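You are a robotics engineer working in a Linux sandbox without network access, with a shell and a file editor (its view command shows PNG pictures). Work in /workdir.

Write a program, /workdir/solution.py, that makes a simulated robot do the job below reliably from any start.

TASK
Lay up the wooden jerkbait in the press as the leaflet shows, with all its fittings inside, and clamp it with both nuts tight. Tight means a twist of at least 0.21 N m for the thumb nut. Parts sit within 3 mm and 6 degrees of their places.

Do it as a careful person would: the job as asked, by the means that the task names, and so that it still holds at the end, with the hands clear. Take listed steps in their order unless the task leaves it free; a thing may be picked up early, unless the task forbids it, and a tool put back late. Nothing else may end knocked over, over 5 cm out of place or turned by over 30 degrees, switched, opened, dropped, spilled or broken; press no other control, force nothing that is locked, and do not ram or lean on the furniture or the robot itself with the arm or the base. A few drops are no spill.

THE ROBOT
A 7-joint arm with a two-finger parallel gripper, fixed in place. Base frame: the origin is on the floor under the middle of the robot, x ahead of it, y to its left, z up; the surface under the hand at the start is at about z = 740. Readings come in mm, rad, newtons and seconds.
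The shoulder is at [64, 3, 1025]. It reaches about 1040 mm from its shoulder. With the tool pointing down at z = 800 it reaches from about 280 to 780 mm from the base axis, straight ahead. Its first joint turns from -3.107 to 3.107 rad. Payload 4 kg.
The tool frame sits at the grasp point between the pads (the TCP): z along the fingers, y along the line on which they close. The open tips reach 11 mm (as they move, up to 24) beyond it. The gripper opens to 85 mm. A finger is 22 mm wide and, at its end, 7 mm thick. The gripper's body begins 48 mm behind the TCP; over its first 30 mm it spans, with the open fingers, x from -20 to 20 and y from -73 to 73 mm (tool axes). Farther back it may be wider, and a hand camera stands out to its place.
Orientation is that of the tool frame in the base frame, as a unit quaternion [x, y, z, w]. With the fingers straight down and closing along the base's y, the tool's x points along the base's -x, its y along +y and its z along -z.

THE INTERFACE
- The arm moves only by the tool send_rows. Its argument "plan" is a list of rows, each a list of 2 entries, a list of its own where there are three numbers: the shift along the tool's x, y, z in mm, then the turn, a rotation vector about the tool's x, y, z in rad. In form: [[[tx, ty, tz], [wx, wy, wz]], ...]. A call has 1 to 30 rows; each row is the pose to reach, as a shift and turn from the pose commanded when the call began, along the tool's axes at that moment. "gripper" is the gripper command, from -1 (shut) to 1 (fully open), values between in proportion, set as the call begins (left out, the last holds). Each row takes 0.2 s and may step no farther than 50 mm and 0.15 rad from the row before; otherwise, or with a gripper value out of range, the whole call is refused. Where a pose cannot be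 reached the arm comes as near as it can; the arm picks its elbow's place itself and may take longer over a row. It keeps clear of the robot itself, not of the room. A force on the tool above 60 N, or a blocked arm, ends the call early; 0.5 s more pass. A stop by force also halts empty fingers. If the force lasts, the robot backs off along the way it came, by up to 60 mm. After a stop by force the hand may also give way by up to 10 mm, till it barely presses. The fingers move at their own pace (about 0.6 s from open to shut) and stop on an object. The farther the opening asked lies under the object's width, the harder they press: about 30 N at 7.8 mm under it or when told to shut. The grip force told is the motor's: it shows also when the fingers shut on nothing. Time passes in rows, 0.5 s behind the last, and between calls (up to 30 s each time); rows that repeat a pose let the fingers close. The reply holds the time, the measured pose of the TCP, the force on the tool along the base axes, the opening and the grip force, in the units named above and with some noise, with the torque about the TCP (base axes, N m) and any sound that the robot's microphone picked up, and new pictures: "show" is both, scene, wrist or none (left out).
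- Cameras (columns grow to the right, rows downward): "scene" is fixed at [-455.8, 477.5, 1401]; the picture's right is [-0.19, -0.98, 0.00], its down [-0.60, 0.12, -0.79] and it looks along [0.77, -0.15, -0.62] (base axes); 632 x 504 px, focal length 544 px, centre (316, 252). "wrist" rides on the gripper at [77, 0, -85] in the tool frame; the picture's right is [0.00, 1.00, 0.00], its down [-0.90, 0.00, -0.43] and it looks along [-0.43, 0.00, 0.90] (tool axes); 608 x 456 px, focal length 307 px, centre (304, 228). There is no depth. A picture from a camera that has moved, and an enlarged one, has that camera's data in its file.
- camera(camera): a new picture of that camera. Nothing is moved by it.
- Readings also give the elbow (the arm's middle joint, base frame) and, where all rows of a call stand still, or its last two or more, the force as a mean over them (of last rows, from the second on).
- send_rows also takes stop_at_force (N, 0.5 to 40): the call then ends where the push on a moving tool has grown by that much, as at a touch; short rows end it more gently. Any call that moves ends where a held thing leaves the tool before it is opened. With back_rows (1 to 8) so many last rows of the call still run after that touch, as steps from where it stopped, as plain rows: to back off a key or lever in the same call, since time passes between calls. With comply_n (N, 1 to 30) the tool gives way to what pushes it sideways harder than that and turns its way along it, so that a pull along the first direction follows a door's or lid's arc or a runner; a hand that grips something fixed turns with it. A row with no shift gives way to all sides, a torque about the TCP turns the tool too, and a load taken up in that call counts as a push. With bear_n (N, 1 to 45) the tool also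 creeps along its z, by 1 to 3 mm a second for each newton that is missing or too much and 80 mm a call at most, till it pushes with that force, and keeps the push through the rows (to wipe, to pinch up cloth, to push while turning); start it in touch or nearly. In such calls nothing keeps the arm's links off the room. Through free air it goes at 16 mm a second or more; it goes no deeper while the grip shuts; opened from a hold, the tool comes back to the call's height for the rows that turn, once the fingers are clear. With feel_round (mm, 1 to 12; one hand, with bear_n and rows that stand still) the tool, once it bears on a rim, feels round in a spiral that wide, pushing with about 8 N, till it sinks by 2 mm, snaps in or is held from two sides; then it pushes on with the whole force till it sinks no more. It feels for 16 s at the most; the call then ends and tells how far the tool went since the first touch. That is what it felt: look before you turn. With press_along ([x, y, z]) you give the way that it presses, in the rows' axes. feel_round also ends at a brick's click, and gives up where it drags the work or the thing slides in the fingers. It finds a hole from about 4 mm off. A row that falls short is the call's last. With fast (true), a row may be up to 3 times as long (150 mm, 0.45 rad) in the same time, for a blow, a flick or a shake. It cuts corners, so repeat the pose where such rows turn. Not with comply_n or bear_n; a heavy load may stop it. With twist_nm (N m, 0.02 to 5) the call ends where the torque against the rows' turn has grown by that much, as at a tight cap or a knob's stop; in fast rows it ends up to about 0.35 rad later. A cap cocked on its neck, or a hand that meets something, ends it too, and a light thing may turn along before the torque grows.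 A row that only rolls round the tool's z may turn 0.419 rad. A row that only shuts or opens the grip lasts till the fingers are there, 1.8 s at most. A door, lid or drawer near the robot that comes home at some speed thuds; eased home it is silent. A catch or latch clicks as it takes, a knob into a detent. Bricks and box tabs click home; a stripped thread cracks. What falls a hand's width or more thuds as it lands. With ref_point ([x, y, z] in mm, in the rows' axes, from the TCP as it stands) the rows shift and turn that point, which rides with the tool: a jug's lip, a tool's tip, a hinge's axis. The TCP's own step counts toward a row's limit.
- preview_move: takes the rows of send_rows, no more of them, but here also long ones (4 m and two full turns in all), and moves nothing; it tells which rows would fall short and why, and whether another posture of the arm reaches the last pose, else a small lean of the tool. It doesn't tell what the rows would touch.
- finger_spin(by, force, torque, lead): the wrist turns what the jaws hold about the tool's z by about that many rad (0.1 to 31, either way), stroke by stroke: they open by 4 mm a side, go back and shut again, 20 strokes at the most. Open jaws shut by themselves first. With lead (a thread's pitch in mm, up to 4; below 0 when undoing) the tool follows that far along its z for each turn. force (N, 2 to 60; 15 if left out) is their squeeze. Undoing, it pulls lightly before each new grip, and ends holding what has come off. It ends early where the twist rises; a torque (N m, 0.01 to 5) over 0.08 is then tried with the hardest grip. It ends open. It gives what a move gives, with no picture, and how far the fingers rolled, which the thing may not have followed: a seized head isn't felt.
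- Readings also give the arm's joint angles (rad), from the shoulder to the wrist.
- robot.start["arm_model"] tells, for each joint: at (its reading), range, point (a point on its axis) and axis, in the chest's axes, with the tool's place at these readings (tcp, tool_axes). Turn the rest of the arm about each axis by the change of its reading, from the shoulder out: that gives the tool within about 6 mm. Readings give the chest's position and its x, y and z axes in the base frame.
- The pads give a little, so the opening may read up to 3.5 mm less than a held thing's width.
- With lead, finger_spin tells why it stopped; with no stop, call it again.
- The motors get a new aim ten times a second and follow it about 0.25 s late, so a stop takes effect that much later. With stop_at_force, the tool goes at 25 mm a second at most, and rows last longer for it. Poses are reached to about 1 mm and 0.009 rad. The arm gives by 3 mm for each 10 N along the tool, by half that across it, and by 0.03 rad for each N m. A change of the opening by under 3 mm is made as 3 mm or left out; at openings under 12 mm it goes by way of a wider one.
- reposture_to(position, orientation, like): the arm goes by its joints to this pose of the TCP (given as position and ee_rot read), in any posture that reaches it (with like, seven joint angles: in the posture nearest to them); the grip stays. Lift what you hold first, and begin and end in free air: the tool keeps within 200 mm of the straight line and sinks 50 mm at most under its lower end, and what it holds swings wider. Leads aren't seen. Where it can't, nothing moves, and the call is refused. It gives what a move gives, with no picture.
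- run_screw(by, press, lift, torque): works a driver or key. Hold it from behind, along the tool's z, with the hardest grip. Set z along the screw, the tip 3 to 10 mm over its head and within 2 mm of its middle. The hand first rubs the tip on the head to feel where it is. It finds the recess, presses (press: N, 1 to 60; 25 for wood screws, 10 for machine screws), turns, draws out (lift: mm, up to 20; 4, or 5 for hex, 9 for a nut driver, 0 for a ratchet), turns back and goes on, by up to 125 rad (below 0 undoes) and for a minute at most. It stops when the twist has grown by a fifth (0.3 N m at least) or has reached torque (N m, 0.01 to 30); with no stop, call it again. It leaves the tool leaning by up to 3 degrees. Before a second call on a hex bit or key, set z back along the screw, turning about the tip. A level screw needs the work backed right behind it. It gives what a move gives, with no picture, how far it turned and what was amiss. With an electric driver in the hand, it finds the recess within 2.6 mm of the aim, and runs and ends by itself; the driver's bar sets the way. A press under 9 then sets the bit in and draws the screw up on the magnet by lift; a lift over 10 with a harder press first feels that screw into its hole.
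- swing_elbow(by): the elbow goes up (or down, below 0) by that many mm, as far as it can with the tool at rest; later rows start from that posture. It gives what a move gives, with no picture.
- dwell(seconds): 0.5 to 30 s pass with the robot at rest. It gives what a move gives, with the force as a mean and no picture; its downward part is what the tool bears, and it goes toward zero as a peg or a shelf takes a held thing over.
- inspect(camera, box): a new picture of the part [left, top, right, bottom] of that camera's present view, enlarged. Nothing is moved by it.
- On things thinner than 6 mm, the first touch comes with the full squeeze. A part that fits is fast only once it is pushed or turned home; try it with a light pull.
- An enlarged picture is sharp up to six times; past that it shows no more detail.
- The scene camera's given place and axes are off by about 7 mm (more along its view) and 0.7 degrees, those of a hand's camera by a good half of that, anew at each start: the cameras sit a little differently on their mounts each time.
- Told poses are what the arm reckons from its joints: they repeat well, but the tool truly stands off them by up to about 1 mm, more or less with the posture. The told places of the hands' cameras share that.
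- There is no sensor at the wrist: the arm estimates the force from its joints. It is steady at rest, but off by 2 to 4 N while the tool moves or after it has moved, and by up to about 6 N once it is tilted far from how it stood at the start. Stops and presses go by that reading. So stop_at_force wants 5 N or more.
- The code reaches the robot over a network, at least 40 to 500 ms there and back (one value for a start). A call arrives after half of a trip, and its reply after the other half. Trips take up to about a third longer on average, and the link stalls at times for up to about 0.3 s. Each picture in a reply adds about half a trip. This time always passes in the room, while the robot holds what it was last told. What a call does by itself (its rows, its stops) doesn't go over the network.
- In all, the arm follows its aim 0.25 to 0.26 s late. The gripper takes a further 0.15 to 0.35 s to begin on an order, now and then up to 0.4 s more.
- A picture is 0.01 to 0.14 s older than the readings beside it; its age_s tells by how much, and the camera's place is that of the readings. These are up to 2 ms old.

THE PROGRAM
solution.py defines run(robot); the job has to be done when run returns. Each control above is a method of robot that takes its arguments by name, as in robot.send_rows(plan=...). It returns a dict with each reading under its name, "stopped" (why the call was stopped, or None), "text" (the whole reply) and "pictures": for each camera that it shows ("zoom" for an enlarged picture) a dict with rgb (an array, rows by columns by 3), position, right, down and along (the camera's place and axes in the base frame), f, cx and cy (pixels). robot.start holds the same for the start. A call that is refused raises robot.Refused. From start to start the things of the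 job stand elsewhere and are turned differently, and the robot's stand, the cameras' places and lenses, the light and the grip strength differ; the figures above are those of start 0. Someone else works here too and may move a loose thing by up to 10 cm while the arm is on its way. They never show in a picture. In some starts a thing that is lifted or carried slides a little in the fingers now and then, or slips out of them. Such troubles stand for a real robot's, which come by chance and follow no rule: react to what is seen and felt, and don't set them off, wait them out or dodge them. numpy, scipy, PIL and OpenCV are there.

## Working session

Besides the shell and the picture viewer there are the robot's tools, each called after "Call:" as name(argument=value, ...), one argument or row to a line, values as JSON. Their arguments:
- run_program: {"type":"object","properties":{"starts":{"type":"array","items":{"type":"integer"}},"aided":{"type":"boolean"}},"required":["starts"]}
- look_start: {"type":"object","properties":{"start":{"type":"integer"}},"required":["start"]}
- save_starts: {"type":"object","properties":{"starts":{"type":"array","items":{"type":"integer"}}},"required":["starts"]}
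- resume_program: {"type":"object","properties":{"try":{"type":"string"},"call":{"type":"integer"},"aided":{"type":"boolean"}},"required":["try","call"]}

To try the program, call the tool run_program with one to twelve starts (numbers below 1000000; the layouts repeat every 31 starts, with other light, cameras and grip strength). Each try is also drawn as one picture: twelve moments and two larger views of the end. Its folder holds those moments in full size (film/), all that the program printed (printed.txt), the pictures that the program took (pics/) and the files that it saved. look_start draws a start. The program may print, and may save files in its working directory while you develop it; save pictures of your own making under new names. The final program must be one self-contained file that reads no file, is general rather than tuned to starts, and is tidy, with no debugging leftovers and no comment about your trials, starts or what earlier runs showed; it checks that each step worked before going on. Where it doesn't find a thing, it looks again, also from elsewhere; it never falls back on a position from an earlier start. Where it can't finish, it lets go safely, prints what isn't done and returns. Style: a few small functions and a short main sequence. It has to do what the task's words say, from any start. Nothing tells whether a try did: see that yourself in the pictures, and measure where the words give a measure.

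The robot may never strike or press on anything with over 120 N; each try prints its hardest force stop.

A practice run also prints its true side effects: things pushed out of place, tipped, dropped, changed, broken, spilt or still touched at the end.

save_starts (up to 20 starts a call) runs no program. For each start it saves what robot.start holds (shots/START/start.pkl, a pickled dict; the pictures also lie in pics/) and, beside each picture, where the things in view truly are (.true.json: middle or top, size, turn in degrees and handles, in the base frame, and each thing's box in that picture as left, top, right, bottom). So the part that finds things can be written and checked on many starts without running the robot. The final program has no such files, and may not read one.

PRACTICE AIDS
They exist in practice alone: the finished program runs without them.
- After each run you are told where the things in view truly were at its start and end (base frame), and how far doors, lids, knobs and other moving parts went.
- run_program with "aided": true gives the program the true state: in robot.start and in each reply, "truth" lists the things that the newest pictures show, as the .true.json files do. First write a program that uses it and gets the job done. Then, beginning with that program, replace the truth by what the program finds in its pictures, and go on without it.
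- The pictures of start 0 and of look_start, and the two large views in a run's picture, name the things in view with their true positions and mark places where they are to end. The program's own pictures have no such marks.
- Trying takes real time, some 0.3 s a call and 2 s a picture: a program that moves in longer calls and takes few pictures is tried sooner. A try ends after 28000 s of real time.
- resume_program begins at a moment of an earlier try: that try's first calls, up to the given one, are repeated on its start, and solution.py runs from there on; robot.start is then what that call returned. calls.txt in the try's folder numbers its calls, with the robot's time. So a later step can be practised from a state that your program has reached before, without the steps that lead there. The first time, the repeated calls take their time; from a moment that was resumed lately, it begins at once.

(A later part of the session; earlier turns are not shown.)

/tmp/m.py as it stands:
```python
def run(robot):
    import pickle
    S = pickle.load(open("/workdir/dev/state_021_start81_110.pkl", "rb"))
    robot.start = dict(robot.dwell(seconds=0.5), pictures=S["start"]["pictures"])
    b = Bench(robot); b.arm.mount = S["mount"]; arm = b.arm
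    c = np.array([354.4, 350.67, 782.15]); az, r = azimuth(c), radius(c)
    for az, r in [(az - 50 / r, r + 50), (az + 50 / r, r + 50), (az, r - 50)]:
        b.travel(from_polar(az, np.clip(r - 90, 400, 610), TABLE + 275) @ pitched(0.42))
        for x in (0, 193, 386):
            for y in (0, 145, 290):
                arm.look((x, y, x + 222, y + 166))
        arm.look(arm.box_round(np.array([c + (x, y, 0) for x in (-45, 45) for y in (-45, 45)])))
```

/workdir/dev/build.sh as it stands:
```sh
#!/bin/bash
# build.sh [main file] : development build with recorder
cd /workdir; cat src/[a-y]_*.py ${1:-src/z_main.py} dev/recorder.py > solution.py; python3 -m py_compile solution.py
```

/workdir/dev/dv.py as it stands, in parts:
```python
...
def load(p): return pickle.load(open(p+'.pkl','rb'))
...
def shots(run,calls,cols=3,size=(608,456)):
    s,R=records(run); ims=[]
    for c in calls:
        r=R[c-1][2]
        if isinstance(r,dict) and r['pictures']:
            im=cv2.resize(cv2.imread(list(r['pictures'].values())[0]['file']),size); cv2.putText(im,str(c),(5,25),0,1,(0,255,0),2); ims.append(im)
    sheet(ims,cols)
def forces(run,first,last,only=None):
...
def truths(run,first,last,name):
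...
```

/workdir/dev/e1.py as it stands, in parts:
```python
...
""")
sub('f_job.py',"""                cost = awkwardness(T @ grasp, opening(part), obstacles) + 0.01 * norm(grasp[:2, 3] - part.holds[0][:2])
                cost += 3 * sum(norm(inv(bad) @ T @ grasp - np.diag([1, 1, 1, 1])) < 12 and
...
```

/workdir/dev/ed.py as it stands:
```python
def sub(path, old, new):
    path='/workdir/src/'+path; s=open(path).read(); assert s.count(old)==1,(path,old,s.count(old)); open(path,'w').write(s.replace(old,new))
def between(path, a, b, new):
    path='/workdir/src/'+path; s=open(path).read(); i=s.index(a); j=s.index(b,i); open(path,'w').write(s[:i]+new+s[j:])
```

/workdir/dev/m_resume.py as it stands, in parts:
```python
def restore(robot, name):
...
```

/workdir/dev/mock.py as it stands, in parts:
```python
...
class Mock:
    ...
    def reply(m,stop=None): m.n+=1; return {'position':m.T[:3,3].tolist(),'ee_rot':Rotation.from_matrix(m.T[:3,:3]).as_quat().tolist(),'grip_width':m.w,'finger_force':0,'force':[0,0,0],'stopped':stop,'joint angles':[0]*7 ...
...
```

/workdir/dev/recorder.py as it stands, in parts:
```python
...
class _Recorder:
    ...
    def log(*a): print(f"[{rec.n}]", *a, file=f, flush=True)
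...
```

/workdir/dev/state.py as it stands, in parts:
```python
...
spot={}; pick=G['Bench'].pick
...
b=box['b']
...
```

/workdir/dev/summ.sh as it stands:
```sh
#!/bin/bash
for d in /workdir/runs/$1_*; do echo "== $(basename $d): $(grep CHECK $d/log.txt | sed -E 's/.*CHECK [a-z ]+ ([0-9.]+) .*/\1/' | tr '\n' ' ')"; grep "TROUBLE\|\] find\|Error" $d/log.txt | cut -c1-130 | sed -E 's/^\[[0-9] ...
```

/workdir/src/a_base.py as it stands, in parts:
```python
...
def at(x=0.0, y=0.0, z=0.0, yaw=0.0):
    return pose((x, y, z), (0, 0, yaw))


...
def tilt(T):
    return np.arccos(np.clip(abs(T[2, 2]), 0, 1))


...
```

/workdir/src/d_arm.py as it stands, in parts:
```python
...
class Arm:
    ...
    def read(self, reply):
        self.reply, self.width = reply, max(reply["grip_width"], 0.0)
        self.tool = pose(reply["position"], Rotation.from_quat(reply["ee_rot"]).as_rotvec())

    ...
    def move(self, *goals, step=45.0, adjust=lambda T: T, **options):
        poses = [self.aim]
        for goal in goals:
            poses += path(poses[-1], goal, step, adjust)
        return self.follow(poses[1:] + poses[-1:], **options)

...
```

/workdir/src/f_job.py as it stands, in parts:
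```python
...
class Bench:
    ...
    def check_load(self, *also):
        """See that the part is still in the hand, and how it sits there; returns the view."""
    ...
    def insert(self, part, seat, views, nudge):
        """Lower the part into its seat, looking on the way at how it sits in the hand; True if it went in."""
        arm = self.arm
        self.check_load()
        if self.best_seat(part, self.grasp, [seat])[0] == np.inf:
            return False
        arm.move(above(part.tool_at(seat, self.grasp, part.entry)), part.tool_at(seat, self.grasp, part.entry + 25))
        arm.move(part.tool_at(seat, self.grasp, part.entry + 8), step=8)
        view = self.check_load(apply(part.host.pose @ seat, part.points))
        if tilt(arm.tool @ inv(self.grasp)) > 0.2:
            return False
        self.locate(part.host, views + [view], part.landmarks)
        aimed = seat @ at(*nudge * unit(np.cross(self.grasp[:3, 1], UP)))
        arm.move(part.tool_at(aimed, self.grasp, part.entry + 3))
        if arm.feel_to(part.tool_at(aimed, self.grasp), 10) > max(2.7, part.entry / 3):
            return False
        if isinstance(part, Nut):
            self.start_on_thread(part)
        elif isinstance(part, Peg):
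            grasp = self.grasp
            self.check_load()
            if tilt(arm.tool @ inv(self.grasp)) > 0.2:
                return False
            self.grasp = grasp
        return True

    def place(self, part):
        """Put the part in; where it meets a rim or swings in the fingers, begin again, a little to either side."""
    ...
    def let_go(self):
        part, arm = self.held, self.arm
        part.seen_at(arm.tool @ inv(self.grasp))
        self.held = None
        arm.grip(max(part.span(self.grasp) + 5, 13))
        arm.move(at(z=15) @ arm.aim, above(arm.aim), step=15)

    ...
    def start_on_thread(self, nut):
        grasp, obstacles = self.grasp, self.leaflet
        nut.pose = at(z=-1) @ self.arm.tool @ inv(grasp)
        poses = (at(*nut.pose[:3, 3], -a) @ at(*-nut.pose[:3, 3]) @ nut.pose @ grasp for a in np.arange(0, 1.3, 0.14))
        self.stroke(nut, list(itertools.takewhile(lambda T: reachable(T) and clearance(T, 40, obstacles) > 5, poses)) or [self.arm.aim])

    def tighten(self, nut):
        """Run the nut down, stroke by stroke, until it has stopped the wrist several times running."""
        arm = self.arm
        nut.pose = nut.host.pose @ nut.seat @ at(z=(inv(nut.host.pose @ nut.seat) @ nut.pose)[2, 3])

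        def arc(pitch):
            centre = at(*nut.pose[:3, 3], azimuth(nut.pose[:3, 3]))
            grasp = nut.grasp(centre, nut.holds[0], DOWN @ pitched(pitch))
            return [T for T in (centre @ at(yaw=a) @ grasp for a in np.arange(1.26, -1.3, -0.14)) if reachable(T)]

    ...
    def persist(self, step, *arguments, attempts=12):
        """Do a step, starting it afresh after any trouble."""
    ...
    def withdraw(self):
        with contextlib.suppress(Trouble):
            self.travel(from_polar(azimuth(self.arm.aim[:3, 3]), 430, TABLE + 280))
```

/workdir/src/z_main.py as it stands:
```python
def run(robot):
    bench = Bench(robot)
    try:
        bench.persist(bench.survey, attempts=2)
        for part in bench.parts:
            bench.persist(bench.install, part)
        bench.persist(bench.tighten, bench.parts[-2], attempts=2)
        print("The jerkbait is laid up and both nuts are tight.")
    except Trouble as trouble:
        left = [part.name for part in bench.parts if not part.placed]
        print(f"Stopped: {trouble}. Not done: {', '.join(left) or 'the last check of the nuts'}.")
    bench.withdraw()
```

```bash
cd /workdir; dev/summ.sh 030 | cut -c1-120 | awk '!(/find head nut/ && c++>2)' ; grep -h "leaflet" runs/030_*/log.txt | tr '\n' ';'; grep -n "nut" runs/030_start157/log.txt | head -20 | cut -c1-180;  grep -A14 "pick head nut" runs/030_start157/log.txt | head -30 | cut -c1-180
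```

```text
== 030_start128: 1.12 0.72 0.58 0.49 0.22 0.28 0.2 0.47 0.66 0.94 6.73 0.8 6.79 0.58 
[11] find press [395.9  492.37 790.  ]
== 030_start131: 1.23 1.07 0.38 0.11 0.28 0.42 0.4 0.04 1.05 1.3 7.34 0.5 6.54 0.7 
[11] find press [294.41 422.22 790.  ]
[232] TROUBLE the rattle is not where I expected it
[234] find rattle [571.75 318.49 759.76]
== 030_start134: 1.41 1.1 0.25 0.24 0.45 0.33 0.4 0.44 0.37 0.45 7.53 0.54 7.74 0.47 
[11] find press [361.79 314.51 790.  ]
[170] TROUBLE the large weight is not where I expected it
[172] find large weight [626.98 229.49 758.87]
== 030_start138: 0.62 0.85 0.42 0.28 0.09 0.43 0.29 0.39 1.01 0.89 7.11 0.2 6.32 0.91 
[11] find press [421.4  257.67 790.  ]
[501] TROUBLE the tail nut is not where I expected it
[502] find tail nut [707.23 149.6  749.55]
== 030_start139: 1.22 0.72 0.27 0.29 0.39 0.56 0.41 0.21 0.83 0.74 6.44 0.79 6.48 0.84 
[11] find press [413.69 458.18 790.  ]
== 030_start157: 0.81 0.7 0.42 0.14 0.07 0.49 0.42 0.5 0.65 1.1 
[11] find press [340.03 323.99 790.  ]
[407] TROUBLE the head nut is not where I expected it
[408] find head nut [212.33 291.67 813.27]
[523] TROUBLE the head nut is not where I expected it
[525] find head nut [212.33 291.67 813.27]
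TROUBLE I can't get at the head nut
[587] find head nut [212.33 291.67 813.27]
TROUBLE I can't get at the head nut
[813] TROUBLE the head nut is not where I expected it
TROUBLE I can't get at the head nut
TROUBLE I can't get at the head nut
[1151] TROUBLE the head nut is not where I expected it
TROUBLE I can't get at the head nut
[1378] TROUBLE the head nut is not where I expected it
TROUBLE I can't get at the head nut
[1600] TROUBLE I can't find the head nut
== 030_start164: 1.09 0.85 0.49 0.24 0.55 0.46 0.11 0.31 0.84 1.15 6.43 1.03 7.07 1.02 
[11] find press [405.74 472.23 790.  ]
== 030_start175: 1.06 1.17 0.05 0.43 0.42 0.34 0.11 0.28 0.43 1.54 8.06 0.45 6.73 0.62 
[13] find press [335.75 505.53 790.  ]
== 030_start222: 0.94 0.92 0.13 0.27 0.3 0.39 0.23 0.65 1.13 1.86 7.33 0.85 6.83 0.76 
[11] find press [462.   343.49 790.  ]
[286] TROUBLE I get no hold of the head dowel
[368] TROUBLE the head dowel does not sit in its place
== 030_start253: 0.56 1.48 0.31 0.52 0.22 0.93 0.46 0.31 0.74 2.05 6.52 0.9 8.36 0.18 
[11] find press [438.77 272.02 790.  ]
[55] leaflet 0.79 [550.26 707.28 742.35];[55] leaflet 0.65 [521.49 661.13 742.17];[55] leaflet 0.72 [521.64 470.32 742.19];[55] leaflet 0.7 [638.41 429.74 742.31];[55] leaflet 0.69 [527.92 654.81 741.91];[55] leaflet 0.69 [528.15 535.52 742.43];[55] leaflet 0.69 [624.31 569.27 741.99];[57] leaflet 0.77 [561.43 682.58 742.95];[55] leaflet 0.61 [588.98 499.72 741.23];[55] leaflet 0.64 [589.41 499.93 741.67];16:[70] found head nut 0.65 [662.29 106.8  749.33] 0.03
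18:[70] found tail nut 0.63 [643.31 189.34 748.97] 0.01
176:[376] pick head nut [  0.18 610.75 777.08   0.11   0.01  -0.03] grasp [ 0.    0.   27.76] 0.0 [ 0.8   0.31 -0.4   2.16  0.47  0.44 -0.64]
177:[381]   confirm head nut 0.68 shift [-0.67 -0.28  0.09] at [661.61 106.52 749.43] tilt 0.001 colour 0.0
179:[385]   confirm head nut 0.67 shift [-0.02  0.03  0.07] at [661.6  106.55 749.49] tilt 0.001 colour 0.0
182:[390] place head nut [  1.09 328.09 840.98  -0.05   0.     0.  ]
190:[407]   confirm head nut 0.18 shift [ 0.55 -0.18  1.81] at [212.58 290.53 807.16] tilt 0.0 colour 0.0
191:[407] TROUBLE the head nut is not where I expected it
192:[408] find head nut [212.33 291.67 813.27]
193:[518] found head nut 0.41 [ 41.1  527.55 751.9 ] 1.57
194:[518] pick head nut [  1.65 511.82 760.42  -0.98  -0.64  -0.43] grasp [-8.67  0.01 27.79] 0.8 [ 0.18  0.2  -0.12  1.83  0.04  0.69 -0.03]
195:[523]   confirm head nut 0.23 shift [ 1.    0.18 -1.23] at [ 42.09 527.73 750.66] tilt 1.549 colour 0.0
196:[523] TROUBLE the head nut is not where I expected it
197:[525] find head nut [212.33 291.67 813.27]
198:[585] found head nut 0.49 [194.44 313.94 754.2 ] 1.52
199:[586] TROUBLE I can't get at the head nut
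200:[587] find head nut [212.33 291.67 813.27]
201:[697] found head nut 0.39 [195.4  313.62 754.  ] 1.53
202:[697] TROUBLE I can't get at the head nut
203:[698] find head nut [212.33 291.67 813.27]
[376] pick head nut [  0.18 610.75 777.08   0.11   0.01  -0.03] grasp [ 0.    0.   27.76] 0.0 [ 0.8   0.31 -0.4   2.16  0.47  0.44 -0.64]
[381]   confirm head nut 0.68 shift [-0.67 -0.28  0.09] at [661.61 106.52 749.43] tilt 0.001 colour 0.0
[384]   feel None short -0.19 [2.0, 0.5, 1.4]
[385]   confirm head nut 0.67 shift [-0.02  0.03  0.07] at [661.6  106.55 749.49] tilt 0.001 colour 0.0
[387]   feel None short -0.05 [2.5, 0.2, 1.5]
[388]   width 29.3 29.7
[390] place head nut [  1.09 328.09 840.98  -0.05   0.     0.  ]
[394]   host press 0.54 0.49 shift [0.3  0.31 0.44] at [329.79 357.44 772.72] tilt 0.0
[395]   in hand 1.0 0.38 moved [-0.04 -0.    0.1 ] [ 0.49 12.44 -0.03]
[398]   in hand 1.0 0.4 moved [-0.32  0.01  0.44] [ 0.02  5.07 -0.01]
[398]   host press 0.53 0.19 shift [ 0.04 -0.04  0.01] at [329.83 357.39 772.73] tilt 0.0
[400]   feel None short 1.35 [1.3, -0.3, 4.0]
[401]   stroke 1.26 False 7.3 27.9 [ 0.89  0.4  -0.22]
[407]   host press 0.57 0.52 shift [-0.94  0.92 -0.38] at [328.89 358.31 772.35] tilt 0.0
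[407]   confirm head nut 0.18 shift [ 0.55 -0.18  1.81] at [212.58 290.53 807.16] tilt 0.0 colour 0.0
--
[518] pick head nut [  1.65 511.82 760.42  -0.98  -0.64  -0.43] grasp [-8.67  0.01 27.79] 0.8 [ 0.18  0.2  -0.12  1.83  0.04  0.69 -0.03]
[523]   confirm head nut 0.23 shift [ 1.    0.18 -1.23] at [ 42.09 527.73 750.66] tilt 1.549 colour 0.0
[523] TROUBLE the head nut is not where I expected it
[525] find head nut [212.33 291.67 813.27]
[585] found head nut 0.49 [194.44 313.94 754.2 ] 1.52
[586] TROUBLE I can't get at the head nut
[587] find head nut [212.33 291.67 813.27]
[697] found head nut 0.39 [195.4  313.62 754.  ] 1.53
[697] TROUBLE I can't get at the head nut
[698] find head nut [212.33 291.67 813.27]
[808] found head nut 0.35 [538.25 -33.77 749.25] 0.95
[808] pick head nut [ -0.09 465.42 771.44   0.65   0.09  -0.12] grasp [-7.89  1.03 27.1 ] 0.8 [ 0.3   0.2   0.02  1.83 -0.01  0.69  0.02]
[813]   confirm head nut 0.24 shift [-0.75  0.79  0.41] at [537.5  -32.98 749.66] tilt 0.953 colour 0.0
[813] TROUBLE the head nut is not where I expected it
```

```bash
cd /workdir/dev; sed -n '389,408p' ../runs/030_start157/calls.txt | cut -c1-260; python3 - <<'E'
from dv import *
run='030_start157'
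forces(run,388,407); truths(run,385,425,'nut')
shots(run,[392,394,395,398,405,407])
E
```

```text
389 562.9 s send_rows
390 564.3 s send_rows
391 567.8 s send_rows
392 568.0 s inspect
393 569.6 s send_rows
394 569.8 s inspect
395 570.1 s inspect
396 571.9 s send_rows
397 573.4 s send_rows
398 573.6 s inspect
399 574.9 s send_rows
400 576.4 s send_rows
401 579.1 s send_rows
402 580.3 s send_rows
403 582.4 s send_rows
404 585.5 s send_rows
405 585.7 s inspect
406 587.7 s send_rows
407 587.8 s inspect
408 590.1 s send_rows
388 [661.5 106.7 777.4] h 0.11 w 29.3 F [2.5, 0.2, 1.5] M [-0.09, 0.37, 0.02] 
389 [661.7 106.3 792. ] h 0.11 w 29.3 F [1.8, 0.9, 0.9] M [-0.14, 0.34, -0.06] 
390 [661.8 106.5 851.9] h 0.11 w 29.3 F [2.2, 0.8, 0.4] M [-0.21, 0.26, -0.05] 
391 [260.5 245.1 916. ] h 0.15 w 29.3 F [2.2, 0.5, 0.1] M [-0.16, 0.35, -0.02] 
393 [148.4 311.  915.8] h -0.26 w 29.3 F [2.3, -0.1, 0.2] M [-0.12, 0.39, 0.05] 
396 [212.4 291.3 866.5] h -0.05 w 29.3 F [0.8, 1.2, 0.9] M [-0.21, 0.2, 0.08] 
397 [212.6 291.2 849.6] h -0.05 w 29.3 F [1.2, 1.0, 0.9] M [-0.19, 0.21, -0.03] 
399 [212.  292.2 844.8] h -0.05 w 29.3 F [1.0, -0.1, 1.0] M [-0.02, 0.22, 0.01] 
400 [212.6 292.3 842.3] h -0.05 w 29.3 F [1.3, -0.3, 4.0] M [-0.24, 0.17, 0.06] 
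401 [213.2 291.5 841.5] h -1.31 w 27.9 F [0.9, -0.9, 0.3] M [0.09, 0.25, 0.03] 
402 [213.2 291.8 840.8] h -1.31 w 36.1 F [1.4, -0.8, 0.3] M [0.12, 0.25, -0.03] 
403 [214.2 291.2 916.1] h -1.31 w 36.1 F [1.8, 0.1, 0.3] M [-0.02, 0.24, 0.05] 
404 [296.1 264.9 906.2] h 0.24 w 36.1 F [0.8, 0.6, -1.1] M [-0.18, 0.07, 0.07] 
406 [142.8 344.5 906.7] h -0.25 w 36.1 F [0.8, 1.1, 0.8] M [-0.3, 0.09, 0.03] 
385 [('thumb nut', [662.0, 107.0, 757.0], -132.0, 0), ('thumb nut', [643.0, 189.0, 757.0], -107.0, 0)]
388 [('thumb nut', [662.0, 107.0, 758.0], -132.0, 1), ('thumb nut', [643.0, 189.0, 757.0], -107.0, 0)]
389 [('thumb nut', [662.0, 106.0, 772.0], -132.0, 1), ('thumb nut', [643.0, 189.0, 757.0], -107.0, 0)]
390 [('thumb nut', [662.0, 107.0, 832.0], -132.0, 1), ('thumb nut', [643.0, 189.0, 757.0], -107.0, 0)]
391 [('thumb nut', [260.0, 245.0, 896.0], -89.0, 1), ('thumb nut', [643.0, 189.0, 757.0], -107.0, 0)]
393 [('thumb nut', [148.0, 311.0, 896.0], -89.0, 1), ('thumb nut', [643.0, 189.0, 757.0], -107.0, 0)]
395 [('thumb nut', [149.0, 311.0, 896.0], -89.0, 1), ('thumb nut', [643.0, 189.0, 757.0], -107.0, 0)]
396 [('thumb nut', [212.0, 291.0, 847.0], -89.0, 1), ('thumb nut', [643.0, 189.0, 757.0], -107.0, 0)]
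397 [('thumb nut', [212.0, 291.0, 830.0], -89.0, 1), ('thumb nut', [643.0, 189.0, 757.0], -107.0, 0)]
399 [('thumb nut', [212.0, 292.0, 825.0], -89.0, 1), ('thumb nut', [643.0, 189.0, 757.0], -107.0, 0)]
400 [('thumb nut', [210.0, 288.0, 823.0], -106.0, 10), ('thumb nut', [643.0, 189.0, 757.0], -107.0, 0)]
401 [('thumb nut', [209.0, 292.0, 822.0], -169.0, 5), ('thumb nut', [643.0, 189.0, 757.0], -107.0, 0)]
402 [('thumb nut', [35.0, 260.0, 476.0], 64.0, 119), ('thumb nut', [643.0, 189.0, 757.0], -107.0, 0)]
403 [('thumb nut', [-281.0, 573.0, 11.0], 128.0, 47), ('thumb nut', [643.0, 189.0, 757.0], -107.0, 0)]
```

View /workdir/dev/t1.png

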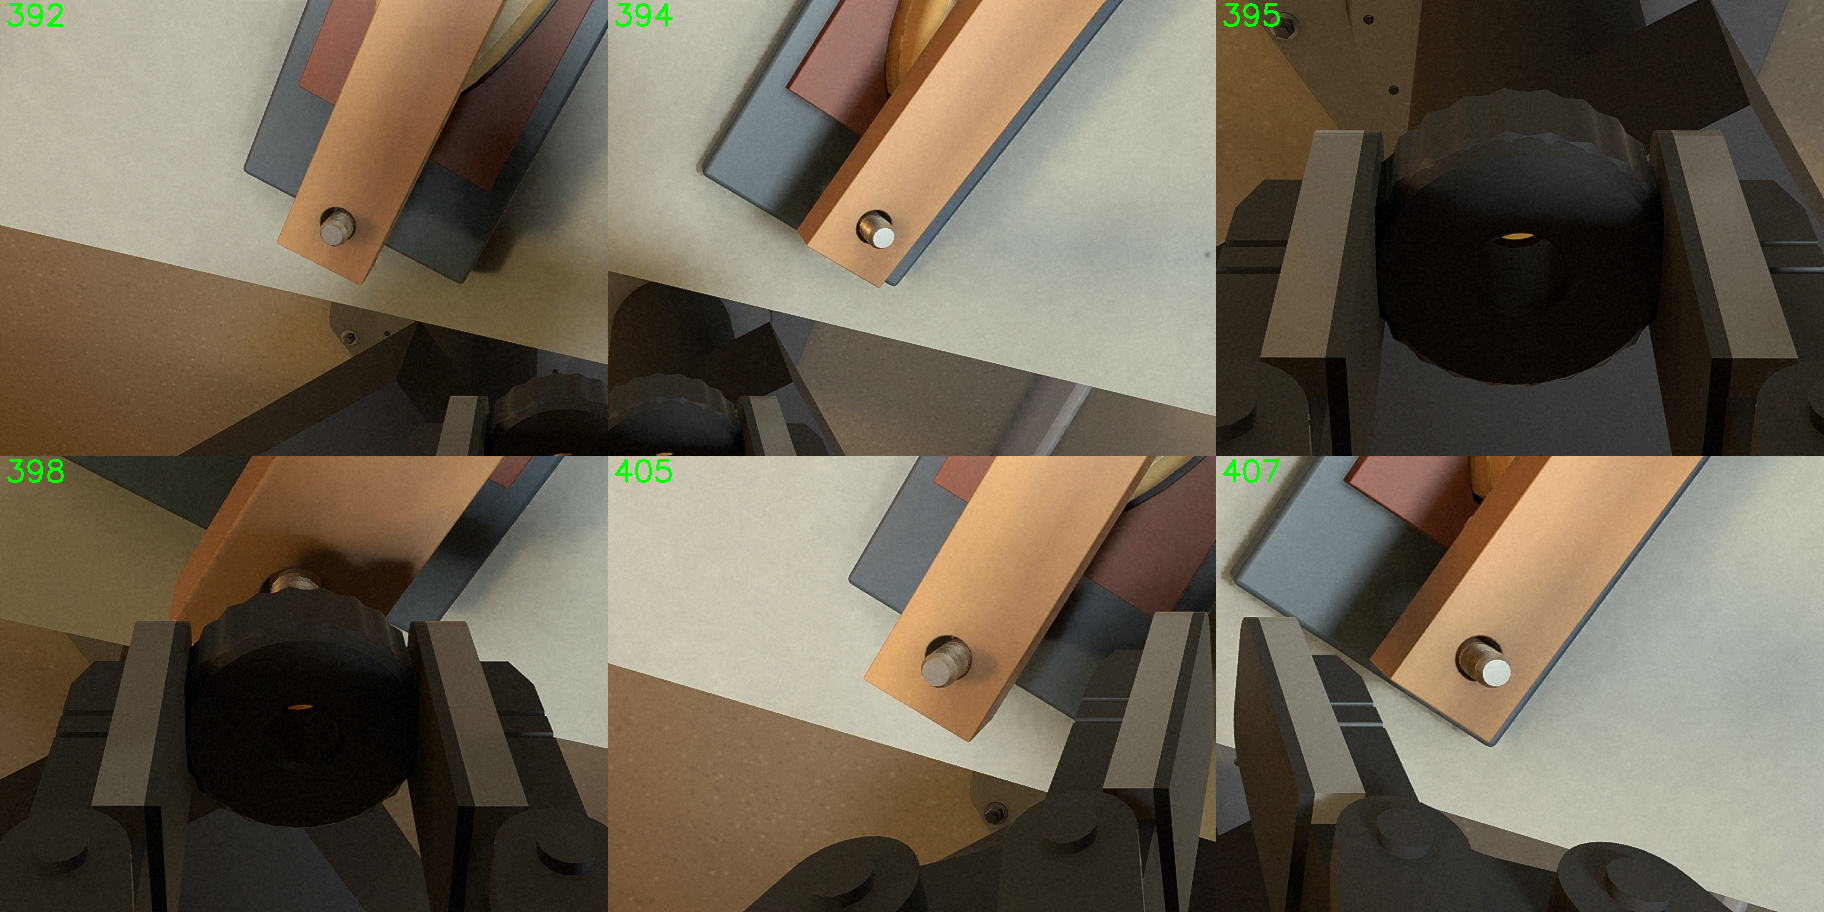

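```bash
cd /workdir/dev; cat > t_thr.py <<'E'
from dv import *
import re
for d in sorted(glob.glob('/workdir/runs/030_*')+glob.glob('/workdir/runs/029_*')+glob.glob('/workdir/runs/028_*')):
    L=open(d+'/log.txt').read()
    ms=list(re.finditer(r'\[(\d+)\]   feel (\w+) short (\S+) .*\n\[\d+\]   stroke (\S+) (\w+)',L))
    if not ms: continue
    f=open(d+'/rec.pkl','rb'); pickle.load(f); R=[]
    while True:
        try: R.append(pickle.load(f))
        except EOFError: break
    for m in ms:
        n=int(m[1]); out=[]
        if 'twist_nm' not in R[n][1]: continue
        for k in (n-1,n,n+1,n+2):
            r=R[k-1][2]; p=np.array(r['position'])
            t=min((t for t in r['truth'] if 'nut' in t['name']),key=lambda t:norm(t['centre']-p))
            out.append(f"{(t['centre']-p)[:2].round().astype(int)} z{t['centre'][2]:.0f} t{t['tilt']} w{r['grip_width']} F{r['force'][2]:.0f}")
        print(d[-7:].strip('_start'),m[2][0],m[3],m[4],m[5][0],' | '.join(out[1:]))
E
python3 t_thr.py
```

```text
102 N 1.03 1.26 F [1 0] z821 t0 w27.5 F3 | [1 0] z821 t0 w27.5 F4 | [1 0] z821 t0 w35.5 F1
102 N 0.12 0.28 F [ 4 -2] z821 t0 w27.5 F-1 | [ 4 -3] z821 t0 w27.5 F0 | [ 4 -3] z821 t0 w35.5 F-2
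121 N 0.73 1.26 F [0 0] z821 t0 w29.2 F1 | [0 0] z821 t0 w29.2 F3 | [0 0] z821 t0 w35.3 F-2
121 s 0.45 1.26 F [0 0] z821 t0 w27.7 F1 | [0 1] z821 t0 w27.7 F4 | [0 1] z821 t0 w36.0 F-1
133 N -0.34 1.26 F [1 1] z821 t0 w28.0 F1 | [1 0] z821 t0 w28.0 F3 | [1 1] z821 t0 w35.7 F0
133 N 0.43 0.98 F [-2  3] z821 t0 w27.6 F1 | [1 3] z821 t0 w27.6 F4 | [2 3] z821 t0 w36.0 F0
33 N 0.69 1.26 F [-1  0] z821 t0 w29.2 F1 | [-1  0] z821 t0 w28.8 F4 | [-1  0] z821 t0 w35.6 F0
33 N 0.44 1.26 F [0 0] z822 t1 w27.6 F1 | [0 0] z821 t0 w27.6 F-2 | [0 0] z821 t0 w35.6 F0
45 N 1.02 1.26 F [1 0] z821 t0 w27.6 F2 | [1 0] z821 t0 w28.0 F4 | [1 0] z821 t0 w36.0 F-1
45 N 0.29 1.26 F [0 0] z822 t0 w27.6 F-0 | [0 0] z821 t0 w27.6 F0 | [0 0] z821 t0 w35.6 F0
57 N -0.17 1.26 F [0 0] z821 t0 w28.1 F1 | [-1  0] z821 t0 w28.1 F3 | [0 0] z821 t0 w36.0 F1
57 N 0.42 1.26 F [0 0] z821 t0 w30.1 F2 | [-1  0] z821 t0 w30.1 F5 | [-1  0] z821 t0 w36.0 F2
60 s 1.13 1.26 F [0 1] z821 t0 w30.0 F3 | [0 1] z821 t0 w30.0 F5 | [0 0] z821 t0 w36.1 F2
60 N -1.73 1.26 F [-1  0] z821 t0 w27.7 F-0 | [-1  1] z821 t0 w27.7 F5 | [-1  2] z821 t0 w35.6 F1
61 N 1.37 1.26 F [-1 -1] z821 t0 w29.5 F4 | [-1  0] z821 t0 w29.5 F6 | [0 0] z821 t0 w35.2 F2
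61 N -0.38 1.26 F [0 0] z821 t0 w27.6 F-1 | [0 0] z821 t0 w27.6 F4 | [0 0] z821 t0 w36.0 F2
104 N 0.42 1.26 F [ 0 -1] z821 t0 w27.7 F2 | [-1 -1] z821 t0 w27.7 F4 | [-1  0] z821 t0 w36.0 F2
104 N 1.19 1.26 F [0 0] z821 t0 w27.7 F3 | [0 0] z821 t0 w27.7 F4 | [-1 -1] z821 t0 w36.0 F1
106 N -0.05 1.26 F [0 0] z821 t0 w28.8 F2 | [0 0] z821 t0 w28.8 F4 | [0 0] z821 t0 w35.6 F0
106 s 0.79 1.27 F [-1 -1] z821 t0 w28.8 F1 | [-1  0] z821 t0 w28.8 F4 | [-1  0] z821 t0 w35.6 F2
114 N 1.52 1.26 F [2 2] z821 t0 w28.0 F5 | [ 3 -1] z821 t0 w27.5 F3 | [3 0] z821 t0 w36.0 F1
114 N 0.72 1.26 F [0 0] z821 t0 w28.8 F2 | [0 0] z821 t0 w28.8 F4 | [-1  0] z821 t0 w36.0 F0
120 N 0.59 1.26 F [0 0] z821 t0 w29.7 F2 | [0 0] z821 t0 w29.7 F4 | [ 0 -1] z821 t0 w35.9 F-0
120 N 0.79 1.26 F [0 0] z821 t0 w29.7 F2 | [0 0] z821 t0 w29.7 F5 | [0 0] z821 t0 w35.9 F2
143 N 1.63 1.26 F [ 0 -1] z821 t0 w27.7 F5 | [0 0] z821 t0 w27.7 F4 | [0 0] z821 t0 w35.9 F1
143 s -0.53 1.26 F [-1 -1] z821 t0 w27.7 F-0 | [-1 -1] z821 t0 w28.1 F3 | [-1 -1] z821 t0 w35.5 F1
152 N 0.14 1.26 F [0 0] z821 t0 w30.0 F1 | [0 0] z821 t0 w30.0 F2 | [0 0] z821 t0 w36.1 F-0
152 N -0.99 1.26 F [0 0] z821 t0 w27.7 F-2 | [0 0] z821 t0 w27.7 F3 | [0 0] z821 t0 w35.6 F1
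99 N -0.0 1.26 F [0 0] z821 t0 w30.1 F-2 | [0 0] z821 t0 w30.1 F1 | [0 1] z821 t0 w35.7 F-2
99 N 0.61 1.26 F [0 0] z821 t0 w29.0 F-0 | [0 0] z821 t0 w29.0 F1 | [0 0] z821 t0 w36.0 F-1
128 N 0.95 0.42 F [2 4] z821 t0 w28.3 F4 | [4 3] z821 t0 w28.0 F2 | [4 3] z821 t0 w36.1 F2
128 N 0.45 1.26 F [1 0] z821 t0 w29.1 F4 | [1 0] z821 t0 w29.1 F4 | [0 0] z821 t0 w35.3 F2
131 N 0.1 1.26 F [0 0] z821 t0 w27.5 F-1 | [0 0] z821 t0 w27.5 F4 | [0 1] z821 t0 w35.5 F-0
131 N 0.11 1.26 F [2 2] z821 t0 w29.9 F0 | [ 3 -1] z821 t0 w29.9 F4 | [ 3 -1] z821 t0 w35.5 F0
134 N 1.24 1.26 F [0 0] z821 t0 w28.5 F4 | [0 1] z821 t0 w28.1 F4 | [0 1] z821 t0 w35.9 F1
134 N 0.23 1.26 F [0 0] z821 t0 w27.8 F1 | [0 1] z821 t0 w27.8 F3 | [0 1] z821 t0 w35.9 F1
138 N 0.27 1.26 F [0 0] z821 t0 w28.3 F0 | [0 0] z821 t0 w28.3 F1 | [0 0] z821 t0 w35.1 F1
138 s 1.98 1.26 F [1 2] z822 t1 w29.6 F-2 | [ 2 -1] z821 t0 w29.6 F-4 | [ 2 -1] z821 t0 w35.5 F-2
139 N -0.44 1.26 F [-1  0] z821 t0 w29.1 F1 | [-1  0] z821 t0 w29.1 F4 | [0 0] z821 t0 w36.0 F1
139 N 0.82 1.26 F [0 0] z821 t0 w28.8 F4 | [0 0] z821 t0 w28.8 F5 | [0 0] z821 t0 w35.6 F2
157 N 1.35 1.26 F [-3 -4] z823 t10 w29.3 F4 | [-4  0] z822 t5 w27.9 F0 | [-178  -32] z476 t119 w36.1 F0
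164 N 0.45 1.26 F [1 1] z821 t0 w27.6 F-0 | [1 0] z821 t0 w27.6 F2 | [1 0] z821 t0 w36.0 F-1
164 N 1.1 0.28 F [ 3 -1] z821 t0 w27.6 F0 | [ 2 -2] z821 t0 w27.6 F1 | [ 3 -2] z821 t0 w36.0 F-4
175 N 0.48 1.26 F [0 0] z821 t0 w28.8 F2 | [0 0] z821 t0 w28.8 F4 | [0 0] z821 t0 w35.6 F2
175 N 0.91 1.26 F [0 0] z821 t0 w29.7 F4 | [0 0] z821 t0 w29.7 F4 | [0 0] z821 t0 w35.6 F1
222 N -0.19 1.26 F [0 0] z821 t0 w28.1 F1 | [0 0] z821 t0 w28.1 F5 | [0 0] z821 t0 w35.5 F2
222 N 0.44 1.26 F [0 1] z821 t0 w30.0 F1 | [0 0] z821 t0 w30.0 F5 | [0 1] z821 t0 w35.5 F2
253 N 0.62 1.26 F [0 0] z821 t0 w28.8 F0 | [0 0] z821 t0 w28.8 F3 | [0 1] z821 t0 w35.6 F1
253 s 1.98 1.26 F [0 0] z821 t0 w29.1 F-1 | [0 0] z821 t0 w29.1 F4 | [0 0] z821 t0 w35.3 F-1
```

```bash
cd /workdir; awk '/pick head dowel/{f=1} /pick plain/{f=0} f' runs/030_start222/log.txt | grep -v "host\|feel None short -" | cut -c1-150; cd dev; python3 -c "
from dv import *
truths('030_start222',270,420,'dowel')" | cut -c1-120 | awk 'NR%3==0' | head -24
```

```text
[254] pick head dowel [  0.37 646.56 773.76   1.07  -0.    -0.  ] grasp [-20.71   0.13  10.03] 1.57 [ 0.96  0.47  0.21  1.93 -0.12  0.46 -0.04]
[259]   confirm head dowel 0.71 shift [0.87 0.14 0.2 ] at [662.2  224.45 753.24] tilt 1.565 colour 0.0
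[262]   feel None short 0.07 [2.0, 2.4, 0.2]
[263]   confirm head dowel 0.65 shift [ 0.11  0.03 -0.05] at [662.32 224.48 753.19] tilt 1.567 colour 0.0
[266]   width 7.6 38.3
[272]   feel None short 1.07 [2.3, 0.5, 4.9]
[274] pick head dowel [  1.31 458.38 772.62  -0.81  -0.7   -0.66] grasp [-18.27  -0.06  19.31] 0.6 [ 1.4   0.62  0.2   1.69 -0.15  0.85 -0.63]
[279]   confirm head dowel 0.8 shift [-0.78  0.17 -1.23] at [192.71 452.71 753.05] tilt 1.569 colour 0.0
[283]   confirm head dowel 0.8 shift [ 0.41  0.1  -0.34] at [193.12 452.81 752.71] tilt 1.567 colour 0.0
[285]   feel None short 1.63 [-0.1, -2.4, 3.3]
[286] TROUBLE I get no hold of the head dowel
[289] pick head dowel [  1.31 458.31 770.94  -0.81  -0.7   -0.67] grasp [-18.31  -0.06  19.36] 0.6 [ 1.41  0.32 -0.02  1.56  0.    1.26 -0.01]
[294]   confirm head dowel 0.81 shift [-0.77 -0.57  1.15] at [192.35 452.24 753.86] tilt 1.566 colour 0.0
[297]   feel None short 0.16 [2.6, 0.1, 0.5]
[298]   confirm head dowel 0.68 shift [ 0.07  0.09 -0.03] at [192.42 452.32 753.84] tilt 1.571 colour 0.0
[300]   feel None short 0.08 [1.4, -0.1, 0.8]
[301]   width 7.6 37.8
[303] place head dowel [  0.64 585.57 801.09  -1.23   0.56   0.2 ]
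[308]   in hand 1.0 0.62 moved [ 0.53 -0.    0.53] [-0.32 -1.3   0.22]
[311]   in hand 1.0 0.63 moved [ 0.07 -0.01 -0.05] [-0.14  3.73  0.1 ]
[314]   in hand 0.45 0.54 moved [ 5.35  0.02 -6.75] [-0.1  23.51  0.05]
[314]   in hand 0.0 0.64 moved [ 0.42  0.07 -1.03] [  0.37 258.26  -0.39]
[315] place head dowel [  0.65 580.61 795.49  -1.5    0.88   0.06]
[320]   in hand 0.0 0.75 moved [-2.41 -0.02  3.6 ] [  0.06 171.77  -0.08]
[320]   in hand 1.0 0.75 moved [-0.02 -0.02  0.03] [ 0.04 -0.58 -0.08]
[325]   feel None short 1.9 [2.3, -0.2, 3.8]
[328] pick head dowel [  1.27 479.84 782.75  -0.77  -0.06  -0.06] grasp [-16.53  -0.03  21.08] 1.2 [ 1.36  0.32 -0.07  1.56  0.02  1.26 -0.02]
[333]   confirm head dowel 0.73 shift [ 1.46  0.9  -5.28] at [194.49 453.3  753.32] tilt 1.569 colour 0.0
[336]   feel None short 0.52 [2.3, 1.7, 0.7]
[337]   confirm head dowel 0.75 shift [-0.02 -0.07 -0.29] at [194.47 453.23 753.03] tilt 1.561 colour 0.0
[339]   feel None short 0.37 [1.1, 1.9, 1.0]
[340]   width 7.6 37.8
[346]   feel None short 0.06 [2.4, 0.6, 1.0]
[348] pick head dowel [  1.3  464.61 774.05  -0.8   -0.     0.  ] grasp [-20.61   0.08 -10.22] 1.56 [ 1.34  0.63  0.13  1.66 -0.11  0.87 -0.67]
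[353]   confirm head dowel 0.7 shift [ 0.37  0.23 -0.57] at [193.6  452.64 752.77] tilt 1.552 colour 0.0
[356]   feel None short 0.05 [0.6, 1.2, 0.8]
[357]   confirm head dowel 0.77 shift [ 0.01  0.   -0.02] at [193.61 452.64 752.75] tilt 1.555 colour 0.0
[360]   width 7.9 37.9
[368] TROUBLE the head dowel does not sit in its place
[369] pick head dowel [  1.27 465.76 773.81   0.8   -0.    -0.  ] grasp [-20.63  -8.43  -0.19] 1.56 [ 1.39  0.59  0.14  1.74 -0.1   0.81 -0.7 ]
[374]   confirm head dowel 0.76 shift [ 1.23 -2.57  0.37] at [194.83 449.83 753.58] tilt 1.566 colour 0.0
[378]   confirm head dowel 0.78 shift [-0.02 -0.01  0.  ] at [194.81 449.82 753.59] tilt 1.565 colour 0.0
[381]   width 19.9 37.9
[387]   feel None short 1.25 [2.2, 1.4, 4.6]
[389] pick head dowel [  1.25 458.39 772.64   0.81   0.71  -0.67] grasp [-18.3    0.1   19.36] 0.6 [ 1.38  0.59  0.13  1.73 -0.1   0.82 -0.7 ]
[394]   confirm head dowel 0.83 shift [-1.   -0.49 -2.  ] at [192.58 452.24 752.51] tilt 1.567 colour 0.0
[398]   confirm head dowel 0.83 shift [ 0.09 -0.04  0.11] at [192.68 452.2  752.62] tilt 1.567 colour 0.0
[401]   width 7.6 38.2
[403] place head dowel [  0.64 585.17 801.66  -1.24   0.57   0.19]
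[408]   in hand 1.0 0.61 moved [-0.21  0.03 -0.28] [ -0.35 -10.22   0.31]
[411]   in hand 1.0 0.6 moved [ 0.01  0.   -0.02] [-0.3  1.   0.2]
[414]   in hand 0.45 0.63 moved [-4.41 -0.    5.03] [  0.3  -67.14   0.35]
[414]   in hand 1.0 0.62 moved [-0.05 -0.01  0.02] [ 0.08 -8.05  0.02]
[420]   confirm head dowel 0.85 shift [-0.83  0.19 -5.31] at [514.08 360.32 774.21] tilt 0.0 colour 0.0
[420] CHECK head dowel 0.23 [-0.15 -0.16 -0.07]
[420] pick tail dowel [  0.35 565.07 773.17  -2.16  -0.71   0.48] grasp [-19.34  -0.03  18.64] 0.7 [ 0.88  0.54  0.1   1.78 -0.01  0.52 -0.13]
[425]   confirm tail dowel 0.7 shift [ 1.41  0.85 -0.24] at [587.16 178.88 753.31] tilt 1.558 colour 0.0
[430]   confirm tail dowel 0.61 shift [-0.16  0.12  0.72] at [587.   179.   754.03] tilt 1.535 colour 0.0
[433]   width 7.6 37.4
[439]   feel None short 0.79 [2.0, 1.3, 2.8]
[441] pick tail dowel [  1.31 459.36 772.94  -0.81  -0.68  -0.65] grasp [-18.08   0.04  19.04] 0.6 [ 1.35  0.63  0.15  1.66 -0.13  0.88 -0.64]
[446]   confirm tail dowel 0.84 shift [-1.68 -0.2  -0.52] at [191.91 452.75 753.7 ] tilt 1.568 colour 0.0
[449]   feel None short 0.03 [2.7, 1.4, 0.5]
[450]   confirm tail dowel 0.82 shift [ 0.39  0.09 -0.37] at [192.3  452.84 753.33] tilt 1.57 colour 0.0
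[452]   feel None short 0.62 [3.0, -0.8, -0.5]
[453]   width 7.6 38.3
[455] place tail dowel [  0.59 507.27 801.78  -0.66   0.37   0.48]
[460]   in hand 1.0 0.65 moved [-0.08 -0.02 -0.34] [ 0.06 -8.03 -0.07]
[463]   in hand 1.0 0.61 moved [ 0.09  0.   -0.07] [ 0.17  3.76 -0.11]
[466]   in hand 0.45 0.62 moved [-6.33 -0.    7.56] [  0.11 -63.59  -0.29]
[466]   in hand 1.0 0.62 moved [-0.08 -0.    0.05] [ 0.23 -9.8  -0.17]
[472]   confirm tail dowel 0.87 shift [-0.79 -0.31 -4.83] at [461.77 284.22 774.22] tilt 0.0 colour 0.0
[472] CHECK tail dowel 0.65 [ 0.17 -0.61 -0.13]
272 [('beech dow', [193.0, 453.0, 753.0], -61.0, 90), ('beech dow', [587.0, 179.0, 753.0], 166.0, 90)]
304 [('beech dow', [503.0, 289.0, 865.0], -49.0, 180), ('beech dow', [587.0, 179.0, 753.0], 166.0, 90)]
309 [('beech dow', [513.0, 361.0, 807.0], -49.0, 180), ('beech dow', [587.0, 179.0, 753.0], 166.0, 90)]
313 [('beech dow', [514.0, 361.0, 778.0], -49.0, 180), ('beech dow', [587.0, 179.0, 753.0], 166.0, 90)]
318 [('beech dow', [490.0, 289.0, 868.0], -64.0, 164), ('beech dow', [587.0, 179.0, 753.0], 166.0, 90)]
323 [('beech dow', [140.0, 424.0, 825.0], -62.0, 90), ('beech dow', [587.0, 179.0, 753.0], 166.0, 90)]
326 [('beech dow', [195.0, 454.0, 753.0], -62.0, 90), ('beech dow', [587.0, 179.0, 753.0], 166.0, 90)]
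343 [('beech dow', [195.0, 454.0, 853.0], -62.0, 90), ('beech dow', [587.0, 179.0, 753.0], 166.0, 90)]
346 [('beech dow', [194.0, 453.0, 753.0], -62.0, 90), ('beech dow', [587.0, 179.0, 753.0], 166.0, 90)]
361 [('beech dow', [193.0, 453.0, 769.0], -62.0, 90), ('beech dow', [587.0, 179.0, 753.0], 166.0, 90)]
364 [('beech dow', [193.0, 453.0, 829.0], -62.0, 90), ('beech dow', [587.0, 179.0, 753.0], 166.0, 90)]
367 [('beech dow', [195.0, 450.0, 753.0], -61.0, 90), ('beech dow', [587.0, 179.0, 753.0], 166.0, 90)]
383 [('beech dow', [195.0, 450.0, 828.0], -62.0, 88), ('beech dow', [587.0, 179.0, 753.0], 166.0, 90)]
386 [('beech dow', [193.0, 452.0, 767.0], -151.0, 89), ('beech dow', [587.0, 179.0, 753.0], 166.0, 90)]
401 [('beech dow', [193.0, 453.0, 753.0], -152.0, 90), ('beech dow', [587.0, 179.0, 753.0], 166.0, 90)]
404 [('beech dow', [502.0, 290.0, 865.0], 41.0, 1), ('beech dow', [587.0, 179.0, 753.0], 166.0, 90)]
410 [('beech dow', [514.0, 360.0, 790.0], 41.0, 0), ('beech dow', [587.0, 179.0, 753.0], 166.0, 90)]
413 [('beech dow', [514.0, 361.0, 779.0], 41.0, 0), ('beech dow', [587.0, 179.0, 753.0], 166.0, 90)]
```

```bash
cd /workdir/dev; cat state.py m_resume.py mounts.py; python3 mounts.py 030 | tail -2
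```

```text
"""state.py run call srcdir : dump the Bench state at this call of a run"""
import sys,glob,pickle
sys.path.insert(0,'/workdir/dev')
import dv
from dv import *
run,call=sys.argv[1],int(sys.argv[2])
G={}; exec(open(f'/workdir/runs/{run}/solution.py').read().split('# ---- development recorder')[0],G); G['log']=lambda *a:None
rp=Replay(run,call); box={}; init=G['Bench'].__init__
def grab(self,r): box['b']=self; init(self,r)
G['Bench'].__init__=grab
spot={}; pick=G['Bench'].pick
def pk(self,part): spot.setdefault('s',apply(part.pose,(0,0,-17))); pick(self,part)
G['Bench'].pick=pk
try: G['run'](rp)
except rp.End as e: print(e)
b=box['b']
pickle.dump(dict(start=rp.start,mount=b.arm.mount,leaflet=b.leaflet,wall=b.wall,board=b.board.pose,middle=b.middle,spot=spot.get('s'),parts=[(p.pose,p.last_seen,p.placed) for p in [b.press]+b.parts]),open(f'/workdir/dev/state_{run}_{call}.pkl','wb'))
print([(p.name,p.placed,p.pose is not None) for p in b.parts])
def restore(robot, name):
    import pickle
    S = pickle.load(open(f"/workdir/dev/state_{name}.pkl", "rb"))
    robot.start = dict(robot.dwell(seconds=0.5), pictures=S["start"]["pictures"])
    bench = Bench(robot)
    bench.arm.mount, bench.leaflet, bench.clear_spot = S["mount"], S["leaflet"], S["spot"]
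    bench.wall, bench.board.pose, bench.middle = S['wall'], S['board'], S['middle']
    for p, (a, b, c) in zip([bench.press] + bench.parts, S["parts"]):
        p.pose, p.last_seen, p.placed = a, b, c
    return bench

def run(robot):
    bench = restore(robot, NAME)
    for part in [p for p in bench.parts if not p.placed][:COUNT]:
        bench.persist(bench.install, part)
    bench.withdraw()
from dv import *
import dv
dv.log=lambda *a:None
for d in sorted(glob.glob('/workdir/runs/%s_*'%sys.argv[1])):
    run=os.path.basename(d)
    if os.path.exists(d+'/mount.pkl'): continue
    rp=Replay(run); arm=Arm(rp)
    k=[i for i,r in enumerate(rp.R) if r[0]=='inspect'][0]-1
    for r in rp.R[:k]:
        if isinstance(r[2],dict) and 'position' in r[2]: arm.read(r[2])
    arm.forget_aim(); rp.n=k; arm.calibrate(); pickle.dump(arm.mount,open(d+'/mount.pkl','wb')); print(run,(inv(MOUNT)@arm.mount)[:3,3])
030_start222 [-0.57  3.82 -0.05]
030_start253 [ 1.69 -2.85 -0.75]
```

```bash
cd /workdir/dev; python3 - <<'E'
from ed import *
sub('f_job.py','''        if isinstance(part, Nut):
            self.start_on_thread(part)
        elif isinstance(part, Peg):
''','''        if isinstance(part, Nut):
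            self.start_on_thread(part)
            return self.has_caught(part)
        if isinstance(part, Peg):
''')
sub('f_job.py','''    def tighten(self, nut):
''','''    def has_caught(self, nut):
        """The nut is on the thread if it stands square over its stud, or else if it holds against a light pull."""
        self.check_load()
        T = inv(nut.host.pose @ nut.seat) @ self.arm.tool @ inv(self.grasp)
        log("  caught", T[:3, 3], round(tilt(T), 3))
        return norm(T[:2, 3]) < 2.2 and tilt(T) < 0.1 or self.arm.move(at(z=6) @ self.arm.aim, step=1, stop_at_force=7)

    def tighten(self, nut):
''')
s=open('state.py').read()
s=s.replace("spot=spot.get('s'),","spot=spot.get('s'),held=b.held and b.held.name,grasp=b.grasp,taken_at=b.taken_at,aim=b.arm.aim,")
open('state.py','w').write(s)
s=open('m_resume.py').read()
s=s.replace("    return bench\n","    if S.get('held'):\n        bench.held = [p for p in bench.parts if p.name == S['held']][0]; bench.grasp, bench.taken_at, bench.arm.aim = S['grasp'], S['taken_at'], S['aim']\n    return bench\n")
open('m_resume.py','w').write(s)
E
python3 state.py 030_start157 401 | tail -2
(sed '/^def run/,$d' m_resume.py; cat <<'E'
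def run(robot):
    bench = restore(robot, "030_start157_401"); nut = bench.held; arm = bench.arm
    ok = bench.has_caught(nut); log("caught?", ok, arm.reply["force"])
    if ok: bench.let_go()
    else:
        arm.move(at(z=25) @ arm.aim, step=10)
        bench.let_go = lambda: None
        bench.place(nut)
        rest = arm.aim
        for k in range(2):
            log("pull", arm.move(at(z=6) @ arm.aim, step=1, stop_at_force=7), arm.reply["force"], arm.tool[:3, 3] - rest[:3, 3], [(t["name"], t["centre"], t["tilt"]) for t in arm.reply["truth"] if t["name"] in ("thumb nut", "glue press")])
            arm.move(rest)
        del bench.let_go
        bench.let_go()
    for part in bench.parts[-2:]:
        bench.persist(bench.install, part)
    bench.withdraw()
E
) > /tmp/m.py; ./build.sh /tmp/m.py
```

```text
end
[('grooved half', np.True_, True), ('wire harness', np.True_, True), ('medium weight', np.True_, True), ('large weight', np.True_, True), ('small weight', np.True_, True), ('rattle', np.True_, True), ('head dowel', np.True_, True), ('tail dowel', np.True_, True), ('plain half', np.True_, True), ('clamp bar', np.True_, True), ('head nut', np.False_, True), ('tail nut', False, True)]
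```

Call:
resume_program(
  try="030_start157",
  call=401,
  aided=true,
)

```text
start 157: the program ran to its end; ended at 580 s after 1 calls; force stops 0; side effects: jerk nut0 is still touched; picture: runs/031_start157/film.png
truly, at the start (base frame, mm): glue press middle [330.0, 357.0, 777.0], turned 29.0 degrees; grooved lure half middle [78.0, 528.0, 757.0], turned -51.0 degrees; wire harness middle [197.0, 623.0, 762.0], turned -51.0 degrees; large lead weight middle [576.0, -9.0, 761.0], turned -46.0 degrees; medium lead weight middle [546.0, 146.0, 759.0], turned 118.0 degrees; small lead weight middle [465.0, 96.0, 759.0], turned -106.0 degrees; red rattle middle [614.0, 93.0, 759.0], turned 132.0 degrees; beech dowel middle [620.0, 138.0, 759.0], turned 127.0 degrees; beech dowel middle [711.0, 109.0, 759.0], turned -42.0 degrees; plain lure half middle [141.0, 578.0, 757.0], turned -51.0 degrees; clamp bar middle [644.0, -30.0, 763.0], turned 42.0 degrees; thumb nut middle [662.0, 107.0, 757.0], turned -132.0 degrees; thumb nut middle [643.0, 189.0, 757.0], turned -107.0 degrees; weights board middle [613.0, 75.0, 747.0], turned -46.0 degrees
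truly, at the end (base frame, mm): glue press middle [330.0, 357.0, 777.0], turned 29.0 degrees; grooved lure half middle [330.0, 358.0, 763.0], turned 29.0 degrees; wire harness middle [338.0, 343.0, 770.0], turned 29.0 degrees; plain lure half middle [330.0, 358.0, 780.0], turned 29.0 degrees; clamp bar middle [330.0, 357.0, 797.0], turned 29.0 degrees; thumb nut middle [209.0, 293.0, 822.0], turned -169.0 degrees; thumb nut middle [643.0, 189.0, 757.0], turned -107.0 degrees; jerkbait board middle [144.0, 581.0, 750.0], turned -51.0 degrees
Traceback (most recent call last):
  File "solution.py", line 1350, in has_caught
    self.check_load()
    ~~~~~~~~~~~~~~~^^
  File "solution.py", line 1224, in check_load
    if not self.grips(part):
           ~~~~~~~~~~^^^^^^
  File "solution.py", line 1218, in grips
    width = part.span(self.grasp)
            ^^^^^^^^^
AttributeError: 'NoneType' object has no attribute 'span'
calls 1 cpu 1
```

```bash
cd /workdir/dev; python3 -c "
import pickle; S=pickle.load(open('state_030_start157_401.pkl','rb')); print(S['held'], S['parts'][-2])"; grep -n "held" /tmp/m.py
```

```text
None (array([[ 9.54988118e-01, -2.96617360e-01,  3.97935916e-03,
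         2.12328849e+02],
       [ 2.96613680e-01,  9.54996376e-01,  1.49883106e-03,
         2.91667273e+02],
       [-4.24485289e-03, -2.51033491e-04,  9.99990959e-01,
         8.13270952e+02],
       [ 0.00000000e+00,  0.00000000e+00,  0.00000000e+00,
         1.00000000e+00]]), array([212.32884926, 291.66727339, 813.27095193]), np.False_)
10:    if S.get('held'):
11:        bench.held = [p for p in bench.parts if p.name == S['held']][0]; bench.grasp, bench.taken_at, bench.arm.aim = S['grasp'], S['taken_at'], S['aim']
15:    bench = restore(robot, "030_start157_401"); nut = bench.held; arm = bench.arm
```

```bash
cd /workdir/dev; python3 state.py 030_start157 400 >/dev/null; sed -i 's/030_start157_401/030_start157_400/; s/; arm = bench.arm$/; arm = bench.arm; arm.forget_aim()/' /tmp/m.py; ./build.sh /tmp/m.py
```

```text
(no output)
```

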